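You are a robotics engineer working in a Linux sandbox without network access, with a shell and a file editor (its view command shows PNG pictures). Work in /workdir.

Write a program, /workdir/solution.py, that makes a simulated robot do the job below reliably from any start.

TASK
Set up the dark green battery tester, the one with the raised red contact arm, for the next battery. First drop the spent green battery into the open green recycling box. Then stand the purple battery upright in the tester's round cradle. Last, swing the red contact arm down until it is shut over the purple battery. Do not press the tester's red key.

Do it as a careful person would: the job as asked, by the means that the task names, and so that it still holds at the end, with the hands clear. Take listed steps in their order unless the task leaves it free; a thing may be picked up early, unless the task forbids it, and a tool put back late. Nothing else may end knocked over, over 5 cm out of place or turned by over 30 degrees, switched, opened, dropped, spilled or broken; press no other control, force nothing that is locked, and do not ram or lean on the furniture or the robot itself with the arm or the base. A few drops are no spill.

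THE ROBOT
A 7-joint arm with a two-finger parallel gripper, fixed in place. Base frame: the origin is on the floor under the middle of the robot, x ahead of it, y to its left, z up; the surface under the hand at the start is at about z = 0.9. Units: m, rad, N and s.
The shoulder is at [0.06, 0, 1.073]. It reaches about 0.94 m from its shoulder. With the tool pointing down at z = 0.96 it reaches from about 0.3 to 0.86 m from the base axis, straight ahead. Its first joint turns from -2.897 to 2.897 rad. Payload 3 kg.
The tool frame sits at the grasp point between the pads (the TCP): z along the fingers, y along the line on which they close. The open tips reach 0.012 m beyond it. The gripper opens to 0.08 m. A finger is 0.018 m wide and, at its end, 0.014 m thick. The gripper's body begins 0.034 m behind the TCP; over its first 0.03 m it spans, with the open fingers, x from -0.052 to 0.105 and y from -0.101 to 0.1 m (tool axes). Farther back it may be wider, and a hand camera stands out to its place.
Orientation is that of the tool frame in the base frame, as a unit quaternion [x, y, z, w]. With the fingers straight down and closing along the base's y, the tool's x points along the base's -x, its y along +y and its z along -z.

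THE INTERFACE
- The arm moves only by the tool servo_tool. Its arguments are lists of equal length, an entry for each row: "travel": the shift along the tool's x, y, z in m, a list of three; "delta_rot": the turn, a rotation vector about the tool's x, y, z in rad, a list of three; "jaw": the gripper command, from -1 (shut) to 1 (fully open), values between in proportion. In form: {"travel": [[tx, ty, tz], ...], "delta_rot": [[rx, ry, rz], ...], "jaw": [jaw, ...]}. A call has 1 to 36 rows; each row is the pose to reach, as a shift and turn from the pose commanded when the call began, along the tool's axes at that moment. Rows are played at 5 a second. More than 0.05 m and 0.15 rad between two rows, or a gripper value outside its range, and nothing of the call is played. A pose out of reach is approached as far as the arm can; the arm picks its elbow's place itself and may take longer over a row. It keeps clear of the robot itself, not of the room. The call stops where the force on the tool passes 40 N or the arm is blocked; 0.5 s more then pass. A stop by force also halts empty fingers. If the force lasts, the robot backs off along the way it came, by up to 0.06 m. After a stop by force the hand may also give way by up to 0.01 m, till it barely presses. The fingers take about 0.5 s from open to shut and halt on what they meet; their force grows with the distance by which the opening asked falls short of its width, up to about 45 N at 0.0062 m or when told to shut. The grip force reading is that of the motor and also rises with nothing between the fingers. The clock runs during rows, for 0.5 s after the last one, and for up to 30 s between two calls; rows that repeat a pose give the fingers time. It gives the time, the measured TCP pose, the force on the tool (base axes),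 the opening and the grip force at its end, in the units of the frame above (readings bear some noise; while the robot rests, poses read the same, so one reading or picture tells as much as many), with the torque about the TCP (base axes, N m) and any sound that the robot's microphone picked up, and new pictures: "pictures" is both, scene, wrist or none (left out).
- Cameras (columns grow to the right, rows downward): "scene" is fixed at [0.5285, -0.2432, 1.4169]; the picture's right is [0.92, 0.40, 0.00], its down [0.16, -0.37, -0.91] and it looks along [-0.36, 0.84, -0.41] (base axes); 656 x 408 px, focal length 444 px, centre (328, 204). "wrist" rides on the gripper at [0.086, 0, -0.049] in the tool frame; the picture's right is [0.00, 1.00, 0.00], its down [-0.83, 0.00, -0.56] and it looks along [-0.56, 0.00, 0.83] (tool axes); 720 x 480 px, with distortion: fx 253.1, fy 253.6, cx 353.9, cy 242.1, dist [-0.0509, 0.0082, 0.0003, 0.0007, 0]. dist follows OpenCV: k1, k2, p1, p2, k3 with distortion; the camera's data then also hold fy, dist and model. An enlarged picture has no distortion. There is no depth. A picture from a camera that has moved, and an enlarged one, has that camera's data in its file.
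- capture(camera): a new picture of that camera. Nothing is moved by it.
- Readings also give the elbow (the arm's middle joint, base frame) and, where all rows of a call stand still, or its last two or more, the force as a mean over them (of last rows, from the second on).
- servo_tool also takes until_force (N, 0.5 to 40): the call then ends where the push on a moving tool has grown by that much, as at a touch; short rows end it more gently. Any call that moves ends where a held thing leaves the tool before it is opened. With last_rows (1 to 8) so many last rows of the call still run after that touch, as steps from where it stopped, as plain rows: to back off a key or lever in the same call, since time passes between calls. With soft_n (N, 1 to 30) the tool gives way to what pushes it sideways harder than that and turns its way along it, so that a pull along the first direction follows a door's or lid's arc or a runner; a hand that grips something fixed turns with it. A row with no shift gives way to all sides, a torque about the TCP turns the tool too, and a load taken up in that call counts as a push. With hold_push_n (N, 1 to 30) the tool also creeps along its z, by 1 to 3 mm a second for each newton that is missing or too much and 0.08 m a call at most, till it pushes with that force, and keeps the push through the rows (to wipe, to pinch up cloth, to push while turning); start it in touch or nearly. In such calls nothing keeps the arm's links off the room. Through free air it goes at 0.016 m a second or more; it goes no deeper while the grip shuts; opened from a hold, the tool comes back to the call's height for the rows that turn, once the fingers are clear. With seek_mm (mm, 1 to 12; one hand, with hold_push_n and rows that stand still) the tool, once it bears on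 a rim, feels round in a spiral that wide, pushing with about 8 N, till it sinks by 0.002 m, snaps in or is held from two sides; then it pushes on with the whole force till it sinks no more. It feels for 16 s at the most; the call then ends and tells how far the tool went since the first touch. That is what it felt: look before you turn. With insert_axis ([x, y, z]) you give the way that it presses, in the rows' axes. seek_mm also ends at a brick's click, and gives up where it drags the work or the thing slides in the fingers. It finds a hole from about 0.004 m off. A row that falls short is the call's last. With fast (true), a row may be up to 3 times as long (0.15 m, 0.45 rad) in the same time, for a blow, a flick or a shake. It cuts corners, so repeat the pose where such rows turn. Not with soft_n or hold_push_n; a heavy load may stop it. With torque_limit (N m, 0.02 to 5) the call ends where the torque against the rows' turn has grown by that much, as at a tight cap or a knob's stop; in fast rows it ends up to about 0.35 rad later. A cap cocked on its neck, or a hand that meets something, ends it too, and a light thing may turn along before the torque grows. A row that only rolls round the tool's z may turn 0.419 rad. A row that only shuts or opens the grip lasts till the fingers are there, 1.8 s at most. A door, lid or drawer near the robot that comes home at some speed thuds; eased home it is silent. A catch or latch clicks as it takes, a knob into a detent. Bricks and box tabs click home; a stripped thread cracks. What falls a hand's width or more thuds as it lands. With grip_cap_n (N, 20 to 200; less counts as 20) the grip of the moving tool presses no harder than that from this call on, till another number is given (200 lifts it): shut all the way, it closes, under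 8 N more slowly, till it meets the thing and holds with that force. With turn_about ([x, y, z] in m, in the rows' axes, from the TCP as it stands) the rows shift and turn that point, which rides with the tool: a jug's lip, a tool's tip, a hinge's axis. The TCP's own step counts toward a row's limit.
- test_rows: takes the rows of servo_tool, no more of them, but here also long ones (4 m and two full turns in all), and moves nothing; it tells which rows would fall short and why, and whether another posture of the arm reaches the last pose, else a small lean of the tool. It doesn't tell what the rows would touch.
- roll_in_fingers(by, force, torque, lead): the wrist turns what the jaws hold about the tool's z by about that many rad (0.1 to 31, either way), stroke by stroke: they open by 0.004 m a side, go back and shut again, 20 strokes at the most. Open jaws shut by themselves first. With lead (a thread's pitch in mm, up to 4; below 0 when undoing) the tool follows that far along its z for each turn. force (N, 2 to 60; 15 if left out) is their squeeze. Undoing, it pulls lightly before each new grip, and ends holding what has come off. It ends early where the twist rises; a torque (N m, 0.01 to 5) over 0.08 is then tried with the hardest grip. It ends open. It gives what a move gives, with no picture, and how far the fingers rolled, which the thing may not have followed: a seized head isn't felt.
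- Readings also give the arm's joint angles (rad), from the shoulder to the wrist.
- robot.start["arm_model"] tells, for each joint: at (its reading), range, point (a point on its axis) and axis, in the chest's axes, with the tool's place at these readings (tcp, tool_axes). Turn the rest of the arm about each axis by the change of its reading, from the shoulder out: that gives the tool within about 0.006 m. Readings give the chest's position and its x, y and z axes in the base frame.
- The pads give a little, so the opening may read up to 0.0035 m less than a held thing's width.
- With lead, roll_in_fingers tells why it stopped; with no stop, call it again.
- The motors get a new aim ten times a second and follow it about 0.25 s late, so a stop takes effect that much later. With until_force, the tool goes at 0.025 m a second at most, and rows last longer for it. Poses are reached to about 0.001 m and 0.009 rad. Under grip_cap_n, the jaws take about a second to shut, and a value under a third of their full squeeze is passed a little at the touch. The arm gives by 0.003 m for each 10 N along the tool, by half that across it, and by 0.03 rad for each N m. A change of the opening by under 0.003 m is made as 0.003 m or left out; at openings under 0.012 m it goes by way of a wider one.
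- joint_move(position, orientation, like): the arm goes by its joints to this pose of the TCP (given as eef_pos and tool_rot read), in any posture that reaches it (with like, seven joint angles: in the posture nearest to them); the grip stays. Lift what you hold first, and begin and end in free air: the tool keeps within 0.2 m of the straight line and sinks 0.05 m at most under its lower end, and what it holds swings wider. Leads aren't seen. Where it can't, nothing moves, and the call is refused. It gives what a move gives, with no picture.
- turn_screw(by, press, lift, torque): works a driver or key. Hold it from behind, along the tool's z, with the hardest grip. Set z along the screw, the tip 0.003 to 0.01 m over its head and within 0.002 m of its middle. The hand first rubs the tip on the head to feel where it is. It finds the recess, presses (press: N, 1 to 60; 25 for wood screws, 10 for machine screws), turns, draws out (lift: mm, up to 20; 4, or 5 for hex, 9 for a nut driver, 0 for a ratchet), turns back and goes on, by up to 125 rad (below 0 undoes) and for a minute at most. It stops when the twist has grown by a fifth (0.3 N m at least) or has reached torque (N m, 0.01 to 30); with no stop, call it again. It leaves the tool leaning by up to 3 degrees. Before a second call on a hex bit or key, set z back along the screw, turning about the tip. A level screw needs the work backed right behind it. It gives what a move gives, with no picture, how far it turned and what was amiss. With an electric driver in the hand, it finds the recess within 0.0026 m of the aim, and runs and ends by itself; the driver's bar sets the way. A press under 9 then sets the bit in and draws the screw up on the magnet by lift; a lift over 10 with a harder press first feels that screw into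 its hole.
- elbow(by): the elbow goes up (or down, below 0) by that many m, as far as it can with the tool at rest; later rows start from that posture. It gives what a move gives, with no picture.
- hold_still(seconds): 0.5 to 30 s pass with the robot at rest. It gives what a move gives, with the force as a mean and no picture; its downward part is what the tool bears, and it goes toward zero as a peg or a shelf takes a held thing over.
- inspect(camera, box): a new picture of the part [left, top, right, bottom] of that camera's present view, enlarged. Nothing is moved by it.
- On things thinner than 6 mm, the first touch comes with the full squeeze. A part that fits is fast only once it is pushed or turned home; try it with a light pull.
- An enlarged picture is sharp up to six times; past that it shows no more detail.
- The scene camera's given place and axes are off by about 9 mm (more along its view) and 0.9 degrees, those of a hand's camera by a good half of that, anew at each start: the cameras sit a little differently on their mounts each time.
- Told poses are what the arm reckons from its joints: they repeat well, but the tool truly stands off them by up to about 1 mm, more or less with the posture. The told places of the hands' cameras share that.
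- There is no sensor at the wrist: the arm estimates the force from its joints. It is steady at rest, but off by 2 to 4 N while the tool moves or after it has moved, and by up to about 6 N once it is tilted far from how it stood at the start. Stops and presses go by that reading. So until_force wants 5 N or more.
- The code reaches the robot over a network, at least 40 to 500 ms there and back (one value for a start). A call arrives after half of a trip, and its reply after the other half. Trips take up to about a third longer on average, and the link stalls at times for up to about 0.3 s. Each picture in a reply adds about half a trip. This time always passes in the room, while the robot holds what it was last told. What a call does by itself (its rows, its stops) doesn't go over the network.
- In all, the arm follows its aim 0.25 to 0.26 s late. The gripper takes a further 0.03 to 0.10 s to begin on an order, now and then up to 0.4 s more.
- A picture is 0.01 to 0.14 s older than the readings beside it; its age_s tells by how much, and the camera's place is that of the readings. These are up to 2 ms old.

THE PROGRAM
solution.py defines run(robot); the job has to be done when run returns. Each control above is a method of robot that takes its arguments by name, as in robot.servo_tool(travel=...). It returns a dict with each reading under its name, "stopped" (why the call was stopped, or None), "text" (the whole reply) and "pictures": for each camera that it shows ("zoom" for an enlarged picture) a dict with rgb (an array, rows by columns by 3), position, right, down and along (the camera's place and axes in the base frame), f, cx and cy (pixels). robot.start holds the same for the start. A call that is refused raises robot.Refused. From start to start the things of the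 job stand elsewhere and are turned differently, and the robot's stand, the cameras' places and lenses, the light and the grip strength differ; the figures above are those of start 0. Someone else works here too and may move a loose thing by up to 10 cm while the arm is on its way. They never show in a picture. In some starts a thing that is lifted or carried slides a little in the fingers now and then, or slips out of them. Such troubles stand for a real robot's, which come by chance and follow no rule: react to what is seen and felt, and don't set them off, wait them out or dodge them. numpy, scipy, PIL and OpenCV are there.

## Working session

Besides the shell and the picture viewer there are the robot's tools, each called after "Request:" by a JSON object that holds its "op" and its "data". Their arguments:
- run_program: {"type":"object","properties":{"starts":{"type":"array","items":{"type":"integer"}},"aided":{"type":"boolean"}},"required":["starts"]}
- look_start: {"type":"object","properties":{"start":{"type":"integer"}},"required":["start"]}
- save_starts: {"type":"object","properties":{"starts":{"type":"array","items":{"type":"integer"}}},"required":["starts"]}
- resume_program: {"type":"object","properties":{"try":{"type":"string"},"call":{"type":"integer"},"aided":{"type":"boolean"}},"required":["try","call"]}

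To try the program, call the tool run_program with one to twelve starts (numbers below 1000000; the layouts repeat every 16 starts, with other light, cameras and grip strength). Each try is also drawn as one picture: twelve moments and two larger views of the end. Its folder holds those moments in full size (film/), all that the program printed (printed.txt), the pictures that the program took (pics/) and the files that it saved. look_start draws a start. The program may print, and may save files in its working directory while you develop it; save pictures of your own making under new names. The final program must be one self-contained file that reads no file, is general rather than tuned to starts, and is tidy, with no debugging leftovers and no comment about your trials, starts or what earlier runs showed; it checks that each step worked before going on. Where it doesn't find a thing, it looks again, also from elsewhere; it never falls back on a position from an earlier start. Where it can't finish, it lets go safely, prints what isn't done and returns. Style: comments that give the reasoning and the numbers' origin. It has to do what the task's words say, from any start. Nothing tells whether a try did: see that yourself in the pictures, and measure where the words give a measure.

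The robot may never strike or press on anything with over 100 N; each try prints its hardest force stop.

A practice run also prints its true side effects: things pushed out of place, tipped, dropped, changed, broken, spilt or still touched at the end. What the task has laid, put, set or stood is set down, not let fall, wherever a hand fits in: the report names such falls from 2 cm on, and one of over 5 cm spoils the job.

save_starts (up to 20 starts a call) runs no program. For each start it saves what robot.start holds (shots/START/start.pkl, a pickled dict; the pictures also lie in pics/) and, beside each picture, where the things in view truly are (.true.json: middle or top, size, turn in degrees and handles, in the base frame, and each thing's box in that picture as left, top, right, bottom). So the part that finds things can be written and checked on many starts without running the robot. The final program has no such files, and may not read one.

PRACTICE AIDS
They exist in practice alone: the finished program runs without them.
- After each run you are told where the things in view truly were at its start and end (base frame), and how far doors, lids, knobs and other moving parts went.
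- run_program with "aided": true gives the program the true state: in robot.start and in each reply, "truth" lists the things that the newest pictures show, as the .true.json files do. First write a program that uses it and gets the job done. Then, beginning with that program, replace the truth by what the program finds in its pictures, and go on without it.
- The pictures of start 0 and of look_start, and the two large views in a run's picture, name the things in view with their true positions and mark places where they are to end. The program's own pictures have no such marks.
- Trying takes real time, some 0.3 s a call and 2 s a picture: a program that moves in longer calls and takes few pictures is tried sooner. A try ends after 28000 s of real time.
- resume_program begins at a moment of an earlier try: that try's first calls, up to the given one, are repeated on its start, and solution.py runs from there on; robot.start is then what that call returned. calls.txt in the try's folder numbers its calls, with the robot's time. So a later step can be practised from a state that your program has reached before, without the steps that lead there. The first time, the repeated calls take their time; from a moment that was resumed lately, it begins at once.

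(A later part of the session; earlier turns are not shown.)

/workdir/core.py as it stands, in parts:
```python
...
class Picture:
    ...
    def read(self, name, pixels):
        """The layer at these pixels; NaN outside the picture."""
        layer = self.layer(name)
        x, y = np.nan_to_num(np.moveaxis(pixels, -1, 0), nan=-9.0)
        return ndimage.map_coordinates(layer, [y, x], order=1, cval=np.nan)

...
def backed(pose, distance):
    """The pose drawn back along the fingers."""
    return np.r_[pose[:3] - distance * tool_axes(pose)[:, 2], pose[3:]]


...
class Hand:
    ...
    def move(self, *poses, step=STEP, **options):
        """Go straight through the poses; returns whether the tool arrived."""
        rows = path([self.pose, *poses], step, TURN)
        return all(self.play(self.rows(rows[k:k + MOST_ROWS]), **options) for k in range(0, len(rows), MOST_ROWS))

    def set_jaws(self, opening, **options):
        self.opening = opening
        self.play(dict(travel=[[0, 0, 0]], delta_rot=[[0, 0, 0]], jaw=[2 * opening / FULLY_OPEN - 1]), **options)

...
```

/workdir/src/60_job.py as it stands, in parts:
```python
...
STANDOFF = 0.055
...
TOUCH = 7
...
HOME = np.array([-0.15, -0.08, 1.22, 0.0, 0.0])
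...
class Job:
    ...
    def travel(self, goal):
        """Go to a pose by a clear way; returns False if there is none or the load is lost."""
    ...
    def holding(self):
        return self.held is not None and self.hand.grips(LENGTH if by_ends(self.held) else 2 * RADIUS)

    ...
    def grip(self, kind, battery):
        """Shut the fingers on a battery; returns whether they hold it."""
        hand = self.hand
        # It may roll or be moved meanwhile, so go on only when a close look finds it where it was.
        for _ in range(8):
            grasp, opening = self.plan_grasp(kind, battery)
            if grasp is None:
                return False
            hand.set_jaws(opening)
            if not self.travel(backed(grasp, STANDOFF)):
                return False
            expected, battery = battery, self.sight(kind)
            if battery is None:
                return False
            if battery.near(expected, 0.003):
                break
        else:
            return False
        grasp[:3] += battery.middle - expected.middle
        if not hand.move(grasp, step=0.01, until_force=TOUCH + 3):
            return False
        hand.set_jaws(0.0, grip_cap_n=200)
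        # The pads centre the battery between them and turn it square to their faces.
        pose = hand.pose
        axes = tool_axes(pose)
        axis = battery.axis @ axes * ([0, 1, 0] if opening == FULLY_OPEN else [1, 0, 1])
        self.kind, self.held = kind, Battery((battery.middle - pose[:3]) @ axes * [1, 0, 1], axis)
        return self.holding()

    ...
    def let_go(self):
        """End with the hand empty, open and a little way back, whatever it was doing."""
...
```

```bash
cd /workdir && sed -n 291,544p src/60_job.py; cat build.sh inj.sh inject.py devtail.py summ.py
```

```text
        yield poses, penalties + room.strain(next_grasps) + 0.05 * pinched

    def put_down(self):
        """Lower the held battery onto the counter until it touches."""
        for poses, penalties in self.rests():
            rest = self.best_pose(poses, penalties, approach=lambda pose: raised(pose, GRASP_DEPTH), load=self.held)
            if rest is not None and self.travel(raised(rest, GRASP_DEPTH)):
                self.hand.move(raised(rest, -0.007), step=0.004, until_force=TOUCH)
                return
            if not self.holding():
                return
        # With no way to a free place, whatever lies under it has to do.
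        pose = self.hand.pose
        self.hand.move(raised(pose, COUNTER + 0.01 - pose[2]), until_force=TOUCH)

    def let_go(self):
        """End with the hand empty, open and a little way back, whatever it was doing."""
        if self.holding():
            self.put_down()
        if self.hand.state["width"] < 0.02:
            # The battery has slipped out and may lie right beside the fingers.
            self.hand.move(raised(self.hand.pose, 0.02), step=0.01)
        self.release()

    # ---- step 1: the green battery into the box

    def hover_over_box(self):
        """Bring the held battery over the box's middle; returns whether it is there."""
        room = self.room
        for _ in range(5):
            box = room.box
            # A small lean lets the hand come lowest and the camera look in afterwards.
            options = grid(HEADINGS[6:19], [0.25, 0.4, 0.5], [0, -0.012])
            poses = [self.over(np.r_[box[0] + shift, box[1], RIM + LENGTH / 2 + 0.015], heading, lean)
                     for heading, lean, shift in options]
            hover = self.best_pose(poses, np.abs(options - [0, 0.25, 0]) @ [0.002, 0.01, 0.1], load=self.held)
            if hover is None or not self.travel(hover):
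                return False
            # The opening leaves 35 mm of play; the second look shows whether the box stands still.
            for _ in range(4):
                before = room.box
                self.look()
                if np.linalg.norm(room.box[:2] - before[:2]) < 0.005:
                    break
            if np.linalg.norm(room.box[:2] - box[:2]) < 0.016:
                return True
        return False

    def drop_into_box(self):
        """Returns whether the battery was let go over the box's opening."""
        hand = self.hand
        # Plan as if it hung as low in the fingers as it can.
        self.held = Battery(self.held.middle - GRASP_DEPTH * UP @ tool_axes(hand.pose), self.held.axis)
        if not self.hover_over_box():
            return False
        # The shorter the fall the better: go down till the hand is 1 cm from the rim.
        hover = hand.pose
        lower = np.array([raised(hover, -drop) for drop in np.arange(0, 0.08, 0.005)])
        free = np.sum(np.cumprod(self.room.clearance(lower[1:], GRASP_OPENING) > 0.010))
        if not (hand.move(lower[free], step=0.01, until_force=TOUCH + 3) and self.holding()):
            return False
        self.held = None
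        hand.set_jaws(min(hand.state["width"] + 0.02, FULLY_OPEN))
        hand.move(raised(hand.pose, 0.01))
        return True

    def box_has_battery(self):
        """Look down into the box, each time from the pose that shows most of what is yet unseen."""
        box, now = self.room.box, self.hand.pose
        poses = grid(box[0] + np.array([0.02, 0, -0.02]), box[1] + np.array([0, -0.03, 0.03]), [1.075, 1.10],
                     now[3] + np.array([0, -0.4, 0.4, -0.8, 0.8]), [0.0, 0.1, 0.2, 0.3])
        spots = box_spots(box, 0.01)

        def shown(pose):
            axes = tool_axes(pose)
            eye = pose[:3] + axes @ LENS
            # The picture reaches 42 degrees from its centre.
            return through_opening(eye, box, spots) & (unit(spots - eye) @ axes @ LENS_AXIS > np.cos(np.radians(42)))

        for _ in range(3):
            gains = np.array([shown(pose).sum() for pose in poses])
            pose = self.best_pose(poses, 0.003 * np.abs(poses[:, 3] - now[3]) - 0.0003 * gains)
            if pose is not None:
                self.travel(pose)
            # A battery's cap alone measures 8 cm2, and an empty box shows none.
            if box_contents(self.look(), self.room.box) > 0.5e-4:
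                return True
            spots = spots[~shown(self.hand.pose)]
        return False

    def discard_green(self):
        for pose in LOOKOUTS:
            if self.room.box is None and self.travel(pose):
                self.look()
        if self.room.box is None:
            raise Stuck("the recycling box is not to be seen")
        dropped = False
        for _ in range(8):
            battery = self.find("green")
            if battery is None:
                # Let go over the opening and nowhere outside: it is in a corner of the box.
                if dropped or self.box_has_battery():
                    return
                raise Stuck("the green battery is not to be seen")
            if in_box(battery.middle, self.room.box):
                return
            dropped = self.pick("green", battery) and self.drop_into_box()
            if not dropped:
                self.let_go()
            if in_box(self.hand.pose, self.room.box, -0.04) and self.box_has_battery():
                return
        raise Stuck("the green battery could not be brought to the box")

    # ---- step 2: the purple battery into the cradle

    def gauge_held(self):
        """Measure how the purple battery sits in the fingers now, as it may have slid."""
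        view, pose = self.look(), self.hand.pose
        axes = tool_axes(pose)

        def slid(moves):
            # Between the pads it can shift along the tool's x and z and turn about its y.
            turns = Rotation.from_rotvec(np.outer(moves[:, 2], [0, 1, 0]))
            middles = turns.apply(self.held.middle) + moves[:, [0]] * [1, 0, 0] + moves[:, [1]] * [0, 0, 1]
            return pose[:3] + middles @ axes.T, turns.apply(self.held.axis) @ axes.T

        judge = label_judge(view, "purple", pose[:3] + axes @ self.held.middle, 0.06)

        def score(moves):
            return judge(*slid(moves))

        moves = grid(np.arange(-0.025, 0.026, 0.005), np.arange(-0.015, 0.031, 0.005), np.arange(-0.6, 0.61, 0.15))
        move, _ = climb(score, moves[np.argmax(score(moves))], [0.002, 0.002, 0.05], 3)
        battery, fit = refine_purple(view, Battery(*(x[0] for x in slid(move[None]))), 0.003, 0.003, 0.05)
        if fit > 0.6:
            self.held = Battery((battery.middle - pose[:3]) @ axes, battery.axis @ axes)

    def cradle_heading(self):
        """The heading at which the battery, as it is held, can be lowered into the cradle, or None."""
        if by_ends(self.held) or not 0 < upright_lean(self.held) < 0.7:
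            return None
        headings = HEADINGS[8:17]
        pose = self.best_pose([self.upright_at(0, 0, DECK, heading) for heading in headings],
                              0.004 * np.abs(headings), approach=lambda pose: raised(pose, 0.04))
        return None if pose is None else pose[3]

    def seat(self):
        """Stand the held battery in the cradle and let go; returns whether that was done."""
        hand = self.hand
        # It is carried low to just before the tester, and only there lifted over the cradle's rim.
        for u, foot in ((-0.115, DECK - 0.005), (0.0, DECK + CRADLE_DEPTH + GRASP_DEPTH + 0.004)):
            heading = self.cradle_heading()
            if heading is None or not self.travel(self.upright_at(u, 0, foot, heading)):
                return False
            self.gauge_held()
        for attempt in range(4):
            hand.move(self.upright_at(0, 0, DECK + CRADLE_DEPTH + 0.008, heading), step=0.008, until_force=TOUCH)
            if not self.holding():
                break
            self.gauge_held()
            # Aim 5 mm under the cradle's floor, so that the touch ends the move.
            hand.move(*[self.upright_at(0, 0, DECK + rise, heading) for rise in (CRADLE_DEPTH + 0.004, -0.005)],
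                      step=0.004, until_force=TOUCH + 2 * attempt)
            if not self.holding():
                break
            if seated_score(self.look(), "purple") > FAIR_FIT:
                self.release()
                return True
            if not (hand.move(raised(hand.pose, 0.025), step=0.01) and self.holding()):
                break
            self.gauge_held()
        return False

    def load_purple(self):
        battery = self.room.batteries.get("purple")
        # A fallen battery takes up to three rounds: to lay it right, to stand it up, to seat it.
        for _ in range(16):
            battery = battery or self.find("purple")
            if battery is None:
                raise Stuck("the purple battery is not to be seen")
            if battery is SEATED:
                return
            if not (self.pick("purple", battery) and self.seat()):
                self.let_go()
            battery = None
        raise Stuck("the purple battery could not be seated")

    # ---- step 3: the contact arm

    def swing(self, start):
        """Take the paddle by its sides and lead it along its arc until it bears on the battery."""
        hand = self.hand

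        def at(angle):
            # The slight lean keeps the wrist out from under the shelf.
            return np.r_[arm_point(angle, PADDLE_RADIUS), 0.0, 0.15]

        hand.set_jaws(PADDLE_OPENING)
        if not self.travel(backed(at(start), 0.03)):
            return
        if hand.move(at(start), step=0.01, until_force=TOUCH + 3):
            # A light grip lets the paddle turn between the pads; it needs a second to build up.
            hand.set_jaws(0.0, grip_cap_n=20)
            hand.set_jaws(0.0)
            if hand.grips(2 * PADDLE_HALF[1]):
                arc = [at(angle) for angle in np.arange(start, np.radians(9), -np.radians(5))]
                if hand.move(at(start), *arc[1:]):
                    hand.move(*[at(angle) for angle in np.radians(np.arange(8, -5, -2))], until_force=TOUCH + 1)
        hand.set_jaws(PADDLE_OPENING)
        hand.move(backed(hand.pose, 0.035))

    def shut_arm(self):
        angle = RAISED
        for _ in range(3):
            self.swing(angle)
            self.travel(FACING)
            view = self.look()
            angle, score = arm_angle(view)
            if score > 0.4 and angle < SHUT:
                # The paddle hides part of the label.
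                if seated_score(view, "purple") < FAIR_FIT - 0.1:
                    raise Stuck("the purple battery is not under the arm")
                return
            # Near its top stop the paddle is seen end on, and its angle can't be told.
            if score < 0.4 or angle > np.radians(85):
                angle = RAISED
        raise Stuck("the contact arm is not seen shut")

    def withdraw(self):
        """Leave nothing in the fingers and take the hand clear of the work."""
        self.bumps = 0
        if self.hand.frame.any():
            if self.hand.opening == 0:
                self.let_go()
            self.travel(HOME)


def run(robot):
    job = Job(robot)
    steps = [("find the tester", job.find_tester),
             ("drop the green battery into the box", job.discard_green),
             ("stand the purple battery in the cradle", job.load_purple),
             ("shut the contact arm", job.shut_arm)]
    try:
        while steps:
            steps[0][1]()
            steps.pop(0)
    except (Stuck, robot.Refused) as reason:
        print(f"Stopped: {reason}.")
    try:
        job.withdraw()
    except (Stuck, robot.Refused) as reason:
        print(f"The hand could not be taken clear: {reason}.")
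    print(f"Not done: {'; '.join(name for name, _ in steps)}." if steps else "Done.")
#!/bin/bash
# build.sh [dev]: assemble solution.py from src; "dev" appends the recording wrapper
cd /workdir; cat src/*.py > core.py; cp core.py solution.py
[ "$1" = dev ] && cat devtail.py >> solution.py
python3 -m py_compile solution.py
#!/bin/bash
./build.sh dev; sed "s/GREEN_DROPS/$1/; s/PURPLE_DROPS/$2/" inject.py >> solution.py

# ---- injected drops (development only)
import os as _os
_rng = np.random.default_rng(int.from_bytes(_os.urandom(4), 'little'))
_budget = dict(green=GREEN_DROPS, purple=PURPLE_DROPS)
_pick = Job.pick
def _pick2(s, kind, battery):
    ok = _pick(s, kind, battery)
    if ok and _budget[kind] > 0 and (kind == 'green' or battery.tilt < .5):
        _budget[kind] -= 1
        for _ in range(200):
            u, v = _rng.uniform([-.25, -.25], [.03, .10])
            lev = DECK + .01 if over_deck((u, v)) else COUNTER
            if np.hypot(u - KEY[0], v - KEY[1]) < .05: continue
            lean = float(np.clip(upright_lean(s.held) - _rng.choice([0, .6, .7, .8]), -.5, .45)) if battery.tilt < .5 else .2
            pose = s.hand.unwound(s.over(np.r_[u, v, lev + .05], _rng.uniform(-1.6, 1.6), lean))
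            if s.room.clearance(pose, .075, s.held)[0] > .008 and s.room.strain(pose[None])[0] < .03: break
        _log('INJECT', kind, pose)
        if s.travel(pose):
            s.hand.set_jaws(0.075 if by_ends(s.held) else 0.045); s.hand.set_jaws(0.045); s.hand.move(raised(s.hand.pose, .02)); s.hand.set_jaws(0.0)
        return False
    return ok
Job.pick = _pick2


# ================= development recorder (not part of the final program)
import pickle as _pk, time as _time, traceback as _tb, sys as _sys
_L = []; _P = []; _J = [None]; _DEPTH = [0]
def _f(x):
    if isinstance(x, Battery): return 'B(%s ax %s)' % (_f(x.middle), _f(np.round(x.axis, 3)))
    if isinstance(x, np.ndarray): return '[' + ' '.join('%.4g' % round(float(v), 4) for v in x.ravel()[:10]) + ']'
    if isinstance(x, (float, np.floating)): return '%.4g' % round(float(x), 4)
    if isinstance(x, (tuple, list)): return '(' + ', '.join(_f(v) for v in x[:6]) + ')'
    if isinstance(x, (View, Picture, Job, Hand, dict)) or callable(x): return '.'
    return str(x)
def _log(*a): _L.append('  ' * _DEPTH[0] + ' '.join(x if isinstance(x, str) else _f(x) for x in a))
def _truth(T):
    h = _J[0].hand
    out = []
    for t in T or []:
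        if t['name'] in ('battery', 'battery recycling box'): out.append('%s%s t%s' % (t['name'][-3:], _f(h.to_bench(np.array(t['centre']))), t.get('tilt')))
        if t['name'] == 'battery tester contact arm': out.append('arm %s' % t['now'])
        if t['name'] == 'battery test key' and abs(t['now']) > 0.0003: out.append('KEY %s' % t['now'])
        if t['name'] == 'battery cradle': out.append('cr%s' % _f(h.to_bench(np.array(t['top']))[:2]))
    return '; '.join(out)
class _Proxy:
    def __init__(s, r): s._r = r; s.start = r.start; s.Refused = r.Refused; s.n = 0
    def __getattr__(s, name):
        def call(**kw):
            s.n += 1
            r = getattr(s._r, name)(**kw)
            h = _J[0].hand
            if name == 'test_rows':
                if 'would fall short' in r['text']: _log('#%d' % s.n, 'test', r['text'][18:120])
            elif name in ('capture', 'inspect'):
                pic = list(r['pictures'].values())[0]
                _P.append(dict(pic=pic, pose=h.pose, frame=h.frame.copy(), mount=h.mount.copy(), truth=r.get('truth'), n=s.n, cam=kw['camera'],
                               held=_J[0].held and (_J[0].held.middle, _J[0].held.axis), box=_J[0].room.box, tag='#%d' % s.n))
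                _log('#%d' % s.n, 'PIC', str(len(_P) - 1), kw['camera'], _truth(r.get('truth')))
            else:
                old = h.state; h.state = r; p = h.pose; h.state = old
                heard = [l[:160] for l in r['text'].split('\n') if l.split(':')[0] not in ('clock','eef_pos','tool_rot','wrist_force','ft_torque','width','grip_force','joint angles','elbow','chest position','chest axes','mean force') and not l.startswith(('joints allow','stopped','truth'))]
                _log('#%d' % s.n, name[:5], 'r%d' % len(kw.get('jaw', [])), 't', r['clock'], p, 'F', np.round(spin(-h.frame[2]) @ r['wrist_force'], 1), 'w', r['width'], 'g', r['grip_force'], 'q', np.round(r['joint angles'], 1), 
                     ('STOP ' + r['stopped'][:70]) if r['stopped'] else '', ' '.join(heard))
            r.pop('truth', None)
            return r
        return call
def _wrap(owner, name, nest):
    fn = owner[name] if isinstance(owner, dict) else getattr(owner, name)
    def w(*a, **k):
        if nest: _log('>' + name, *[x for x in a if _f(x) != '.']); _DEPTH[0] += 1
        t = _time.process_time()
        try: r = fn(*a, **k)
        finally: _DEPTH[0] -= nest
        if not nest or r is not None: _log('=' + name, r, '(%.1fs)' % (_time.process_time() - t))
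        return r
    if isinstance(owner, dict): owner[name] = w
    else: setattr(owner, name, w)
for _n in ('spot_tester', 'spot_box', 'spot_battery', 'arm_angle', 'refine_purple', 'calibrate', 'box_contents', 'seated_score', 'purple_in_cradle'):
    if _n in globals(): _wrap(globals(), _n, 0)
for _n, _v in list(vars(Job).items()):
    if callable(_v) and _n not in ('__init__', 'look', 'over', 'upright_at', 'best_pose', 'holding', 'rests'): _wrap(Job, _n, 1)
_init = Job.__init__
def _init2(s, r): _J[0] = s; _init(s, r)
Job.__init__ = _init2
_run = run
def run(robot):
    try: _run(_Proxy(robot))
    except Exception: _log(_tb.format_exc()); print(_tb.format_exc()[-600:])
    finally:
        open('log.txt', 'w').write('\n'.join(_L) + '\n'); _pk.dump(_P, open('log.pkl', 'wb'))
import sys,re,glob
for run in sorted(glob.glob(f'runs/{sys.argv[1]}_start*'),key=lambda r:int(r.split('start')[1])):
    L=open(run+'/log.txt').read().split('\n'); ev=[]
    for l in L:
        s=l.strip()
        if 'STOP' in s and not 'changed by as much' in s: ev.append('STOP@'+re.search(r'#\d+',s)[0]+re.search(r'\[.*?\]',s)[0]+s.split('STOP')[1][16:50])
        elif s.startswith('>pick'): ev.append(s[1:].replace(' ax [0 0 1]',''))
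        elif s.startswith(('>put_down','>let_go','>swing')): ev.append(s[1:].split()[0])
        elif s.startswith(('=travel False','=pick False','=seat ','=drop_into_box','=gauge_held False','=plan_grasp None')): ev.append(' '.join(s[1:].split()[:2]))
        elif s.startswith(('=box_contents','=arm_angle','=purple_in')): ev.append(s[1:].rsplit('(',1)[0])
        elif s.startswith('INJECT'): ev.append('INJ')
        elif 'KEY' in s: ev.append('KEY')
        elif 'Error' in s: ev.append(s)
    print(run[5:],'|',' > '.join(ev),'|',open(run+'/printed.txt').read().strip()[-110:].split('\n')[-1])
```

```bash
cd /workdir && python3 - <<'E'
import re
p='src/60_job.py'; s=open(p).read()
s=s.replace('''        if not hand.move(grasp, step=0.01, until_force=TOUCH + 3):
            return False
        hand.set_jaws(0.0, grip_cap_n=200)''','''        if not hand.move(grasp, step=0.01, until_force=TOUCH + 3):
            hand.move(backed(grasp, STANDOFF), step=0.015)
            return False
        hand.set_jaws(0.0, grip_cap_n=200)''')
s=s.replace('''        """End with the hand empty, open and a little way back, whatever it was doing."""
        if self.holding():''','''        """End with the hand empty, open and a little way back, whatever it was doing."""
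        if self.hand.opening > 0:
            return
        if self.holding():''')
s=s.replace('''            if self.hand.opening == 0:
                self.let_go()
            self.travel(HOME)''','''            self.let_go()
            self.travel(HOME)''')
open(p,'w').write(s)
E
./build.sh dev && echo ok
```

```text
ok
```

Request:
{"op": "run_program", "data": {"starts": [11,14,15,154,4,7], "aided": true}}

```text
start 11: the program ran to its end; ended at 132 s after 112 calls; force stops 0; side effects: none; picture: runs/019_start11/film.png
truly, at the start (base frame, m): battery middle [0.303, 0.501, 0.965], turned -135.0 degrees; battery recycling box middle [0.488, 0.536, 0.965], turned -37.0 degrees; battery middle [0.286, 0.317, 0.93], turned 131.0 degrees; battery cradle top [0.303, 0.501, 0.935], turned -45.0 degrees; battery tester contact arm middle [0.342, 0.54, 1.052], turned to 105.0 degrees (shut 0.0, open 105.0); soap press lever middle [0.078, 0.615, 1.217], turned to -0.0 degrees (shut 0.0, open 55.0); wax pot middle [0.316, 0.638, 1.545], turned -46.0 degrees; wax pot middle [0.398, 0.559, 1.545], turned -49.0 degrees; soap cube middle [0.502, 0.44, 1.533], turned -48.0 degrees; soap press ram middle [0.105, 0.642, 1.051], slid to 0.0 (shut 0.0, open 0.037); duster middle [0.242, 0.831, 1.309], its own corners [[0.16, 0.903, 1.238], [0.306, 0.753, 1.242], [0.319, 0.766, 1.24], [0.175, 0.915, 1.242]], 13% lying open; soap press punch middle [0.105, 0.642, 1.001], slid to -0.0 (shut 0.0, open 0.01); soap cube middle [0.571, 0.37, 1.533], turned -47.0 degrees; battery test key middle [0.339, 0.424, 0.942], slid to -0.0 (shut 0.0, open 0.003)
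truly, at the end (base frame, m): battery recycling box middle [0.487, 0.534, 0.965], turned -37.0 degrees; battery middle [0.303, 0.502, 0.965], turned -169.0 degrees; battery cradle top [0.303, 0.501, 0.935], turned -45.0 degrees; battery tester contact arm middle [0.298, 0.496, 1.005], turned to 1.4 degrees (shut 0.0, open 105.0); battery test key middle [0.339, 0.424, 0.942], slid to -0.0 (shut 0.0, open 0.003); light bulb middle [0.416, 0.246, 0.956], turned -135.0 degrees; soap press lever middle [0.078, 0.615, 1.217], turned to -0.0 degrees (shut 0.0, open 55.0); light bulb middle [0.472, 0.19, 0.956], turned -135.0 degrees; soap bar middle [0.054, 0.409, 0.913], turned -45.0 degrees; soap press ram middle [0.105, 0.642, 1.051], slid to 0.0 (shut 0.0, open 0.037); soap press punch middle [0.105, 0.642, 1.001], slid to -0.0 (shut 0.0, open 0.01); soap cube middle [0.502, 0.44, 1.533], turned -48.0 degrees; wax pot middle [0.398, 0.559, 1.545], turned -49.0 degrees; light bulb middle [0.529, 0.133, 0.956], turned -135.0 degrees; bulb test key middle [0.585, 0.239, 0.957], slid to -0.0 (shut 0.0, open 0.003); soap bar middle [-0.023, 0.487, 0.913], turned -45.0 degrees
truly, parts that move: battery tester contact arm turns from 0 (shut) to 105 (open) degrees: 105 at the start, 1.4 to 105 on the way, 1.4 at the end; soap press lever turns from 0 (shut) to 55 (open) degrees: -0 at the start, -0 to -0 on the way, -0 at the end; soap press ram slides from 0 (shut) to 37 (open) mm: 0 at the start, 0 to 0 on the way, 0 at the end; soap press punch slides from 0 (shut) to 10 (open) mm: -0 at the start, -0 to -0 on the way, -0 at the end; battery test key slides from 0 (shut) to 3 (open) mm: -0 at the start, -0 to -0 on the way, -0 at the end; bulb test key slides from 0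 (shut) to 3 (open) mm: -0 at the start, -0 to -0 on the way, -0 at the end
Done.

start 14: the program ran to its end; ended at 311 s after 222 calls; force stops 0; side effects: none; picture: runs/019_start14/film.png
truly, at the start (base frame, m): battery middle [0.232, 0.571, 0.965], turned -135.0 degrees; battery recycling box middle [0.388, 0.616, 0.965], turned -56.0 degrees; battery middle [0.173, 0.427, 0.93], turned -34.0 degrees; battery cradle top [0.232, 0.571, 0.935], turned -45.0 degrees; battery tester contact arm middle [0.271, 0.611, 1.052], turned to 105.0 degrees (shut 0.0, open 105.0); soap cube middle [0.431, 0.51, 1.533], turned -48.0 degrees; wax pot middle [0.328, 0.629, 1.545], turned -49.0 degrees; wax pot middle [0.245, 0.708, 1.545], turned -46.0 degrees; soap press lever middle [0.007, 0.686, 1.217], turned to -0.0 degrees (shut 0.0, open 55.0); light bulb middle [0.345, 0.317, 0.956], turned -135.0 degrees; battery test key middle [0.269, 0.495, 0.942], slid to -0.0 (shut 0.0, open 0.003); light bulb middle [0.402, 0.26, 0.956], turned -135.0 degrees; soap cube middle [0.64, 0.304, 1.533], turned -44.0 degrees; wax pot middle [0.165, 0.789, 1.545], turned -41.0 degrees
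truly, at the end (base frame, m): battery recycling box middle [0.388, 0.616, 0.965], turned -56.0 degrees; battery middle [0.231, 0.572, 0.965], turned -15.0 degrees; battery cradle top [0.232, 0.571, 0.935], turned -45.0 degrees; battery tester contact arm middle [0.227, 0.566, 1.005], turned to 1.4 degrees (shut 0.0, open 105.0); battery test key middle [0.269, 0.495, 0.942], slid to -0.0 (shut 0.0, open 0.003); light bulb middle [0.345, 0.317, 0.956], turned -135.0 degrees; soap press lever middle [0.007, 0.686, 1.217], turned to -0.0 degrees (shut 0.0, open 55.0); light bulb middle [0.402, 0.26, 0.956], turned -135.0 degrees; soap bar middle [-0.022, 0.486, 0.913], turned -45.0 degrees; soap press ram middle [0.034, 0.713, 1.051], slid to 0.0 (shut 0.0, open 0.037); soap press punch middle [0.034, 0.713, 1.001], slid to -0.0 (shut 0.0, open 0.01); soap cube middle [0.431, 0.51, 1.533], turned -48.0 degrees; wax pot middle [0.328, 0.629, 1.545], turned -49.0 degrees; light bulb middle [0.458, 0.204, 0.956], turned -135.0 degrees; bulb test key middle [0.515, 0.31, 0.957], slid to -0.0 (shut 0.0, open 0.003); soap cube middle [0.5, 0.44, 1.533], turned -47.0 degrees
truly, parts that move: battery tester contact arm turns from 0 (shut) to 105 (open) degrees: 105 at the start, 1.4 to 105 on the way, 1.4 at the end; soap press lever turns from 0 (shut) to 55 (open) degrees: -0 at the start, -0 to -0 on the way, -0 at the end; battery test key slides from 0 (shut) to 3 (open) mm: -0 at the start, -0 to -0 on the way, -0 at the end; soap press ram slides from 0 (shut) to 37 (open) mm: 0 at the start, 0 to 0 on the way, 0 at the end; soap press punch slides from 0 (shut) to 10 (open) mm: -0 at the start, -0 to -0 on the way, -0 at the end; bulb test key slides from 0 (shut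) to 3 (open) mm: -0 at the start, -0 to -0 on the way, -0 at the end
Done.

start 15: the program ran to its end; ended at 123 s after 103 calls; force stops 0; side effects: none; picture: runs/019_start15/film.png
truly, at the start (base frame, m): battery middle [0.267, 0.536, 0.965], turned -135.0 degrees; battery recycling box middle [0.434, 0.588, 0.965], turned -45.0 degrees; battery middle [0.338, 0.198, 0.93], turned -161.0 degrees; battery cradle top [0.267, 0.536, 0.935], turned -45.0 degrees; battery tester contact arm middle [0.307, 0.576, 1.052], turned to 105.0 degrees (shut 0.0, open 105.0); light bulb middle [0.38, 0.281, 0.956], turned -135.0 degrees; soap press lever middle [0.042, 0.65, 1.217], turned to -0.0 degrees (shut 0.0, open 55.0); battery test key middle [0.304, 0.46, 0.942], slid to -0.0 (shut 0.0, open 0.003); light bulb middle [0.437, 0.225, 0.956], turned -135.0 degrees
truly, at the end (base frame, m): battery recycling box middle [0.434, 0.588, 0.965], turned -45.0 degrees; battery middle [0.267, 0.537, 0.965], turned -116.0 degrees; battery cradle top [0.267, 0.536, 0.935], turned -45.0 degrees; battery tester contact arm middle [0.262, 0.531, 1.006], turned to 2.8 degrees (shut 0.0, open 105.0); battery test key middle [0.304, 0.46, 0.942], slid to -0.0 (shut 0.0, open 0.003); light bulb middle [0.38, 0.281, 0.956], turned -135.0 degrees; soap press lever middle [0.042, 0.65, 1.217], turned to -0.0 degrees (shut 0.0, open 55.0); light bulb middle [0.437, 0.225, 0.956], turned -135.0 degrees; soap press ram middle [0.069, 0.677, 1.051], slid to 0.0 (shut 0.0, open 0.037); soap bar middle [-0.008, 0.472, 0.913], turned -45.0 degrees; soap press punch middle [0.069, 0.677, 1.001], slid to -0.0 (shut 0.0, open 0.01); light bulb middle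 [0.494, 0.168, 0.956], turned -135.0 degrees; bulb test key middle [0.55, 0.274, 0.957], slid to -0.0 (shut 0.0, open 0.003)
truly, parts that move: battery tester contact arm turns from 0 (shut) to 105 (open) degrees: 105 at the start, 2.8 to 105 on the way, 2.8 at the end; soap press lever turns from 0 (shut) to 55 (open) degrees: -0 at the start, -0 to -0 on the way, -0 at the end; battery test key slides from 0 (shut) to 3 (open) mm: -0 at the start, -0 to -0 on the way, -0 at the end; soap press ram slides from 0 (shut) to 37 (open) mm: 0 at the start, 0 to 0 on the way, 0 at the end; soap press punch slides from 0 (shut) to 10 (open) mm: -0 at the start, -0 to -0 on the way, -0 at the end; bulb test key slides from 0 (shut) to 3 (open) mm: -0 at the start, -0 to -0 on the way, -0 at the end
Done.

start 154: the program ran to its end; ended at 179 s after 134 calls; force stops 0; side effects: none; picture: runs/019_start154/film.png
truly, at the start (base frame, m): battery middle [0.16, 0.618, 0.965], turned -90.0 degrees; battery recycling box middle [0.157, 0.77, 0.965], turned -2.0 degrees; battery middle [0.418, 0.326, 0.93], turned 58.0 degrees; battery cradle top [0.16, 0.618, 0.935], turned 0.0 degrees; battery tester contact arm middle [0.16, 0.674, 1.052], turned to 105.0 degrees (shut 0.0, open 105.0); soap press lever middle [-0.08, 0.54, 1.217], turned to -0.0 degrees (shut 0.0, open 55.0); soap press ram middle [-0.08, 0.578, 1.051], slid to 0.0 (shut 0.0, open 0.037); soap press punch middle [-0.08, 0.578, 1.001], slid to -0.0 (shut 0.0, open 0.01); duster middle [-0.117, 0.809, 1.309], its own corners [[-0.225, 0.802, 1.238], [-0.016, 0.799, 1.242], [-0.016, 0.817, 1.24], [-0.223, 0.82, 1.242]], 13% lying open; engraver head middle [-0.35, 0.639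, 1.067], slid to 0.1 (shut -0.05, open 0.105); engraver start key middle [-0.34, 0.518, 0.977], slid to -0.0 (shut 0.0, open 0.003); engraver guard middle [-0.45, 0.605, 1.071], turned to -0.0 degrees (shut 0.0, open 95.0); soap bar middle [-0.033, 0.378, 0.913], turned 0.0 degrees; duster middle [-0.378, 0.809, 1.309], its own corners [[-0.484, 0.801, 1.233], [-0.28, 0.799, 1.247], [-0.279, 0.818, 1.237], [-0.485, 0.812, 1.249]], 13% lying open
truly, at the end (base frame, m): battery recycling box middle [0.157, 0.767, 0.965], turned -2.0 degrees; battery middle [0.159, 0.619, 0.965], turned 59.0 degrees; battery cradle top [0.16, 0.618, 0.935], turned 0.0 degrees; battery tester contact arm middle [0.16, 0.611, 1.005], turned to 1.4 degrees (shut 0.0, open 105.0); battery test key middle [0.24, 0.59, 0.942], slid to -0.0 (shut 0.0, open 0.003); light bulb middle [0.42, 0.518, 0.956], turned -90.0 degrees; soap press lever middle [-0.08, 0.54, 1.217], turned to -0.0 degrees (shut 0.0, open 55.0); soap bar middle [0.077, 0.378, 0.913], turned 0.0 degrees; light bulb middle [0.5, 0.518, 0.956], turned -90.0 degrees; soap press ram middle [-0.08, 0.578, 1.051], slid to 0.0 (shut 0.0, open 0.037); soap press punch middle [-0.08, 0.578, 1.001], slid to -0.0 (shut 0.0, open 0.01); soap bar middle [-0.033, 0.378, 0.913], turned 0.0 degrees; light bulb middle [0.58, 0.518, 0.956], turned -90.0 degrees; bulb test key middle [0.545, 0.633, 0.957], slid to -0.0 (shut 0.0, open 0.003)
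truly, parts that move: battery tester contact arm turns from 0 (shut) to 105 (open) degrees: 105 at the start, 1.4 to 105 on the way, 1.4 at the end; soap press lever turns from 0 (shut) to 55 (open) degrees: -0 at the start, -0 to -0 on the way, -0 at the end; soap press ram slides from 0 (shut) to 37 (open) mm: 0 at the start, 0 to 0 on the way, 0 at the end; soap press punch slides from 0 (shut) to 10 (open) mm: -0 at the start, -0 to -0 on the way, -0 at the end; engraver head slides from -50 (shut) to 105 (open) mm: 100 at the start, 100 to 100 on the way, 100 at the end; engraver start key slides from 0 (shut) to 3 (open) mm: -0 at the start, -0 to -0 on the way, -0 at the end; engraver guard turns from 0 (shut) to 95 (open) degrees: -0 at the start, -0 to -0 on the way, -0 at the end; battery test key slides from 0 (shut) to 3 (open) mm: -0 at the start, -0 to -0 on the way, -0 at the end
Done.

start 4: the program ran to its end; ended at 213 s after 159 calls; force stops 0; side effects: none; picture: runs/019_start4/film.png
truly, at the start (base frame, m): battery middle [0.267, 0.536, 0.965], turned -135.0 degrees; battery recycling box middle [0.492, 0.53, 0.965], turned -45.0 degrees; battery middle [0.303, 0.129, 0.93], turned -66.0 degrees; battery cradle top [0.267, 0.536, 0.935], turned -45.0 degrees; battery tester contact arm middle [0.307, 0.576, 1.052], turned to 105.0 degrees (shut 0.0, open 105.0); soap press lever middle [0.042, 0.65, 1.217], turned to -0.0 degrees (shut 0.0, open 55.0); battery test key middle [0.304, 0.46, 0.942], slid to -0.0 (shut 0.0, open 0.003); light bulb middle [0.38, 0.281, 0.956], turned -135.0 degrees; soap press ram middle [0.069, 0.677, 1.051], slid to 0.0 (shut 0.0, open 0.037); light bulb middle [0.437, 0.225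, 0.956], turned -135.0 degrees
truly, at the end (base frame, m): battery recycling box middle [0.491, 0.529, 0.965], turned -45.0 degrees; battery middle [0.267, 0.536, 0.965], turned 129.0 degrees; battery cradle top [0.267, 0.536, 0.935], turned -45.0 degrees; battery tester contact arm middle [0.262, 0.531, 1.005], turned to 1.4 degrees (shut 0.0, open 105.0); battery test key middle [0.304, 0.46, 0.942], slid to -0.0 (shut 0.0, open 0.003); light bulb middle [0.38, 0.281, 0.956], turned -135.0 degrees; soap press lever middle [0.042, 0.65, 1.217], turned to -0.0 degrees (shut 0.0, open 55.0); soap bar middle [0.05, 0.414, 0.913], turned -45.0 degrees; light bulb middle [0.437, 0.225, 0.956], turned -135.0 degrees; soap press ram middle [0.069, 0.677, 1.051], slid to 0.0 (shut 0.0, open 0.037); soap press punch middle [0.069, 0.677, 1.001], slid to -0.0 (shut 0.0, open 0.01); soap bar middle [-0.028, 0.491, 0.913], turned -45.0 degrees; light bulb middle [0.494, 0.168, 0.956], turned -135.0 degrees; bulb test key middle [0.55, 0.274, 0.957], slid to -0.0 (shut 0.0, open 0.003)
truly, parts that move: battery tester contact arm turns from 0 (shut) to 105 (open) degrees: 105 at the start, 1.4 to 105 on the way, 1.4 at the end; soap press lever turns from 0 (shut) to 55 (open) degrees: -0 at the start, -0 to -0 on the way, -0 at the end; battery test key slides from 0 (shut) to 3 (open) mm: -0 at the start, -0 to -0 on the way, -0 at the end; soap press ram slides from 0 (shut) to 37 (open) mm: 0 at the start, 0 to 0 on the way, 0 at the end; bulb test key slides from 0 (shut) to 3 (open) mm: -0 at the start, -0 to -0 on the way, -0 at the end; soap press punch slides from 0 (shut) to 10 (open) mm: -0 at the start, -0 to -0 on the way, -0 at the end
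Done.

start 7: the program ran to its end; ended at 131 s after 119 calls; force stops 0; side effects: none; picture: runs/019_start7/film.png
truly, at the start (base frame, m): battery middle [0.267, 0.536, 0.965], turned -135.0 degrees; battery recycling box middle [0.486, 0.517, 0.965], turned 105.0 degrees; battery middle [0.217, 0.286, 0.93], turned 131.0 degrees; battery cradle top [0.267, 0.536, 0.935], turned -45.0 degrees; battery tester contact arm middle [0.307, 0.576, 1.052], turned to 105.0 degrees (shut 0.0, open 105.0); soap press lever middle [0.042, 0.65, 1.217], turned to -0.0 degrees (shut 0.0, open 55.0); soap press ram middle [0.069, 0.677, 1.051], slid to 0.0 (shut 0.0, open 0.037); soap press punch middle [0.069, 0.677, 1.001], slid to -0.0 (shut 0.0, open 0.01); soap bar middle [0.011, 0.453, 0.913], turned -45.0 degrees; soap bar middle [-0.067, 0.531, 0.913], turned -45.0 degrees
truly, at the end (base frame, m): battery recycling box middle [0.485, 0.516, 0.965], turned 105.0 degrees; battery middle [0.268, 0.537, 0.965], turned -151.0 degrees; battery cradle top [0.267, 0.536, 0.935], turned -45.0 degrees; battery tester contact arm middle [0.262, 0.531, 1.006], turned to 2.8 degrees (shut 0.0, open 105.0); battery test key middle [0.304, 0.46, 0.942], slid to -0.0 (shut 0.0, open 0.003); light bulb middle [0.38, 0.281, 0.956], turned -135.0 degrees; soap press lever middle [0.042, 0.65, 1.217], turned to -0.0 degrees (shut 0.0, open 55.0); light bulb middle [0.437, 0.225, 0.956], turned -135.0 degrees; soap press ram middle [0.069, 0.677, 1.051], slid to 0.0 (shut 0.0, open 0.037); soap bar middle [0.011, 0.453, 0.913], turned -45.0 degrees; soap press punch middle [0.069, 0.677, 1.001], slid to -0.0 (shut 0.0, open 0.01); light bulb middle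 [0.494, 0.168, 0.956], turned -135.0 degrees; bulb test key middle [0.55, 0.274, 0.957], slid to -0.0 (shut 0.0, open 0.003); soap bar middle [-0.067, 0.531, 0.913], turned -45.0 degrees
truly, parts that move: battery tester contact arm turns from 0 (shut) to 105 (open) degrees: 105 at the start, 2.2 to 105 on the way, 2.8 at the end; soap press lever turns from 0 (shut) to 55 (open) degrees: -0 at the start, -0 to -0 on the way, -0 at the end; soap press ram slides from 0 (shut) to 37 (open) mm: 0 at the start, 0 to 0 on the way, 0 at the end; soap press punch slides from 0 (shut) to 10 (open) mm: -0 at the start, -0 to -0 on the way, -0 at the end; battery test key slides from 0 (shut) to 3 (open) mm: -0 at the start, -0 to -0 on the way, -0 at the end; bulb test key slides from 0 (shut) to 3 (open) mm: -0 at the start, -0 to -0 on the way, -0 at the end
Done.
```

```bash
cd /workdir && python3 summ.py 019 | cut -c1-900; cat runs/019_start15/printed.txt | tail -5; sed -n '/>swing/,$p' runs/019_start15/log.txt | cut -c1-230
```

```text
019_start4 | pick green B([0 0 0.965]) > drop_into_box True > box_contents 0  > box_contents 0  > box_contents 0  > travel False > pick purple B([-0.2579 -0.3125 0.93]) > STOP@#87[-0.2152 -0.2003 1.021 2.356 0.3987]6: the held thing left the tool; t > travel False > seat False > let_go > pick purple B([-0.2374 -0.2557 0.93]) > STOP@#102[-0.1269 -0.0259 1.02 0.3662 0.4026]33: the held thing left the tool;  > travel False > seat False > let_go > pick purple B([-0.1334 -0.039 0.93]) > travel False > seat False > let_go > pick purple B([-0.1163 -0.0014 0.93]) > seat True > swing > arm_angle (0.0175, 0.5918)  > let_go | Done.
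019_start7 | pick green B([0 0 0.965]) > pick False > let_go > pick green B([0 0 0.965]) > STOP@#39[-0.0003 0.0005 1.02 0.0004 0.4001]5: the held thing left the tool; t > pick False > let_go > pick green B([0 0 0.965]) > drop_into_box True > box_contents 0.0001  > pick purple B([-0.2085 -0.1419 0.93]) > pick False > let_go > pick purple B([-0.1647 -0.1889 0.93]) > seat True > swing > arm_angle (0.0611, 0.6842)  > let_go | Done.
019_start11 | pick green B([0 0 0.965]) > drop_into_box True > box_contents 0  > box_contents 0  > box_contents 0  > travel False > pick purple B([-0.1402 -0.1182 0.93]) > seat True > swing > arm_angle (0, 0.661)  > let_go | Done.
019_start14 | pick green B([0 0 0.965]) > drop_into_box True > box_contents 0.0012  > pick purple B([-0.1385 -0.0613 0.93]) > seat False > let_go > put_down > pick purple B([-0.1457 -0.0798 0.93]) > STOP@#107[-0.0906 0.0003 1.02 -0.0021 0.4028]3: the held thing left the tool; t > travel False > seat False > let_go > pick purple B([-0.1128 0.0001 0.93]) > STOP@#126[-0.0913 0.0008 1.02 0.0002 0.406]3: the held thing left the tool; t > travel False > seat False > let_go > pick purple B([-0.1137 -0.0016 0.93]) > seat False > let_go > put_down > pick purple B([-0.1469 -0.0798 0.93]) > seat True > swing > arm_angle (0.0436, 0.614)  > let_go | Done.
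019_start15 | pick green B([0 0 0.965]) > pick False > let_go > pick green B([0 0 0.965]) > drop_into_box True > box_contents 0.0012  > pick purple B([-0.1876 -0.288 0.93]) > seat False > let_go > put_down > pick purple B([-0.1686 -0.0797 0.93]) > seat True > swing > arm_angle (0.0611, 0.6535)  > let_go | Done.
019_start154 | pick green B([0 0 0.965]) > drop_into_box True > box_contents 0  > box_contents 0  > box_contents 0  > travel False > travel False > pick purple B([-0.2774 -0.2662 0.93]) > seat True > swing > arm_angle (0.0087, 0.566)  > let_go | Done.
Done.
  >swing 1.833
    #89 servo r1 t 102.8 [-0.021 0.0006 1.026 -0.0024 0.3998] F [-1.6 -0.2 -1.9] w 0.0484 g 0.1 q [0.7 -0.1 0.5 2.4 -0.3 0.5 0.7]  
    >travel [0.0592 0 1.111 0 0.15]
      #91 servo r8 t 105.8 [0.0595 -0.0001 1.11 0.0039 0.1472] F [-2.2 0.5 0.1] w 0.0484 g 0 q [0.7 0.2 0.5 1.8 -0.2 1 0.5]  
    =travel True (0.6s)
    #92 servo r3 t 107.7 [0.0631 -0.0001 1.081 0.0022 0.1498] F [-2.1 -0.4 0.4] w 0.0484 g 0.1 q [0.7 0.2 0.5 1.8 -0.2 1 0.5]  
    #93 servo r1 t 109.9 [0.0631 0.0002 1.081 0.004 0.1498] F [-1.6 -1.1 0.7] w 0.0239 g 16.6 q [0.7 0.2 0.5 1.8 -0.2 1 0.5]  
    #94 servo r1 t 110.7 [0.0631 0.0003 1.081 0.004 0.1498] F [-1.6 -1.1 0.6] w 0.0239 g 16.7 q [0.7 0.2 0.5 1.8 -0.2 1 0.5]  
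    #95 servo r20 t 115.3 [-0.0359 -0.0005 1.019 0.0047 0.1536] F [-2 -1.8 2.6] w 0.0241 g 16.5 q [0.7 -0 0.5 2.3 -0.1 0.7 0.5]  
    #96 servo r7 t 117 [-0.0372 -0.0003 1.009 0.0066 0.1498] F [-1.3 0.7 -2.9] w 0.0239 g 16 q [0.7 -0 0.5 2.3 -0.1 0.7 0.5] STOP stopped in row 5: the force on the tool changed by as much as was aske 
    #97 servo r1 t 118.1 [-0.0365 0.0004 1.01 -0.0023 0.1498] F [-0.9 -1.9 -1.1] w 0.0478 g 0.1 q [0.7 -0 0.5 2.3 -0.1 0.7 0.5]  
    #98 servo r1 t 118.9 [-0.0421 0.0006 1.046 -0.0023 0.1516] F [-1.6 -1.2 -1.5] w 0.0478 g 0.1 q [0.7 -0.1 0.5 2.3 -0 0.8 0.5]  
  >travel [-0.07 -0.03 1.08 0 0.35]
    #100 servo r2 t 120.6 [-0.0695 -0.0296 1.08 -0.0053 0.3471] F [-1.7 -0.3 -0.8] w 0.0478 g 0.1 q [0.7 -0.3 0.5 2.5 -0 0.7 0.5]  
  =travel True (0.5s)
  #101 PIC 20 wrist ery[0.1553 -0.0809 0.934] t0; box[0.1546 -0.0802 0.965] t0; ery[-0 0.0009 0.965] t0; cr[-0.0007 0.0002]; arm 2.8
  =spot_box ([0.1562 -0.0805 1.571], 0.7653) (0.2s)
  =arm_angle (0.0611, 0.6535) (0.0s)
  =seated_score 0.6576 (0.0s)
>withdraw
  >let_go
  >travel [-0.15 -0.08 1.22 0 0]
    #103 servo r5 t 123.3 [-0.1503 -0.079 1.22 -0.0002 0.0048] F [0.2 0.5 0.8] w 0.0478 g 0 q [0.8 -0.5 0.3 2.2 0.1 1.5 0.3]  
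  =travel True (0.5s)
```

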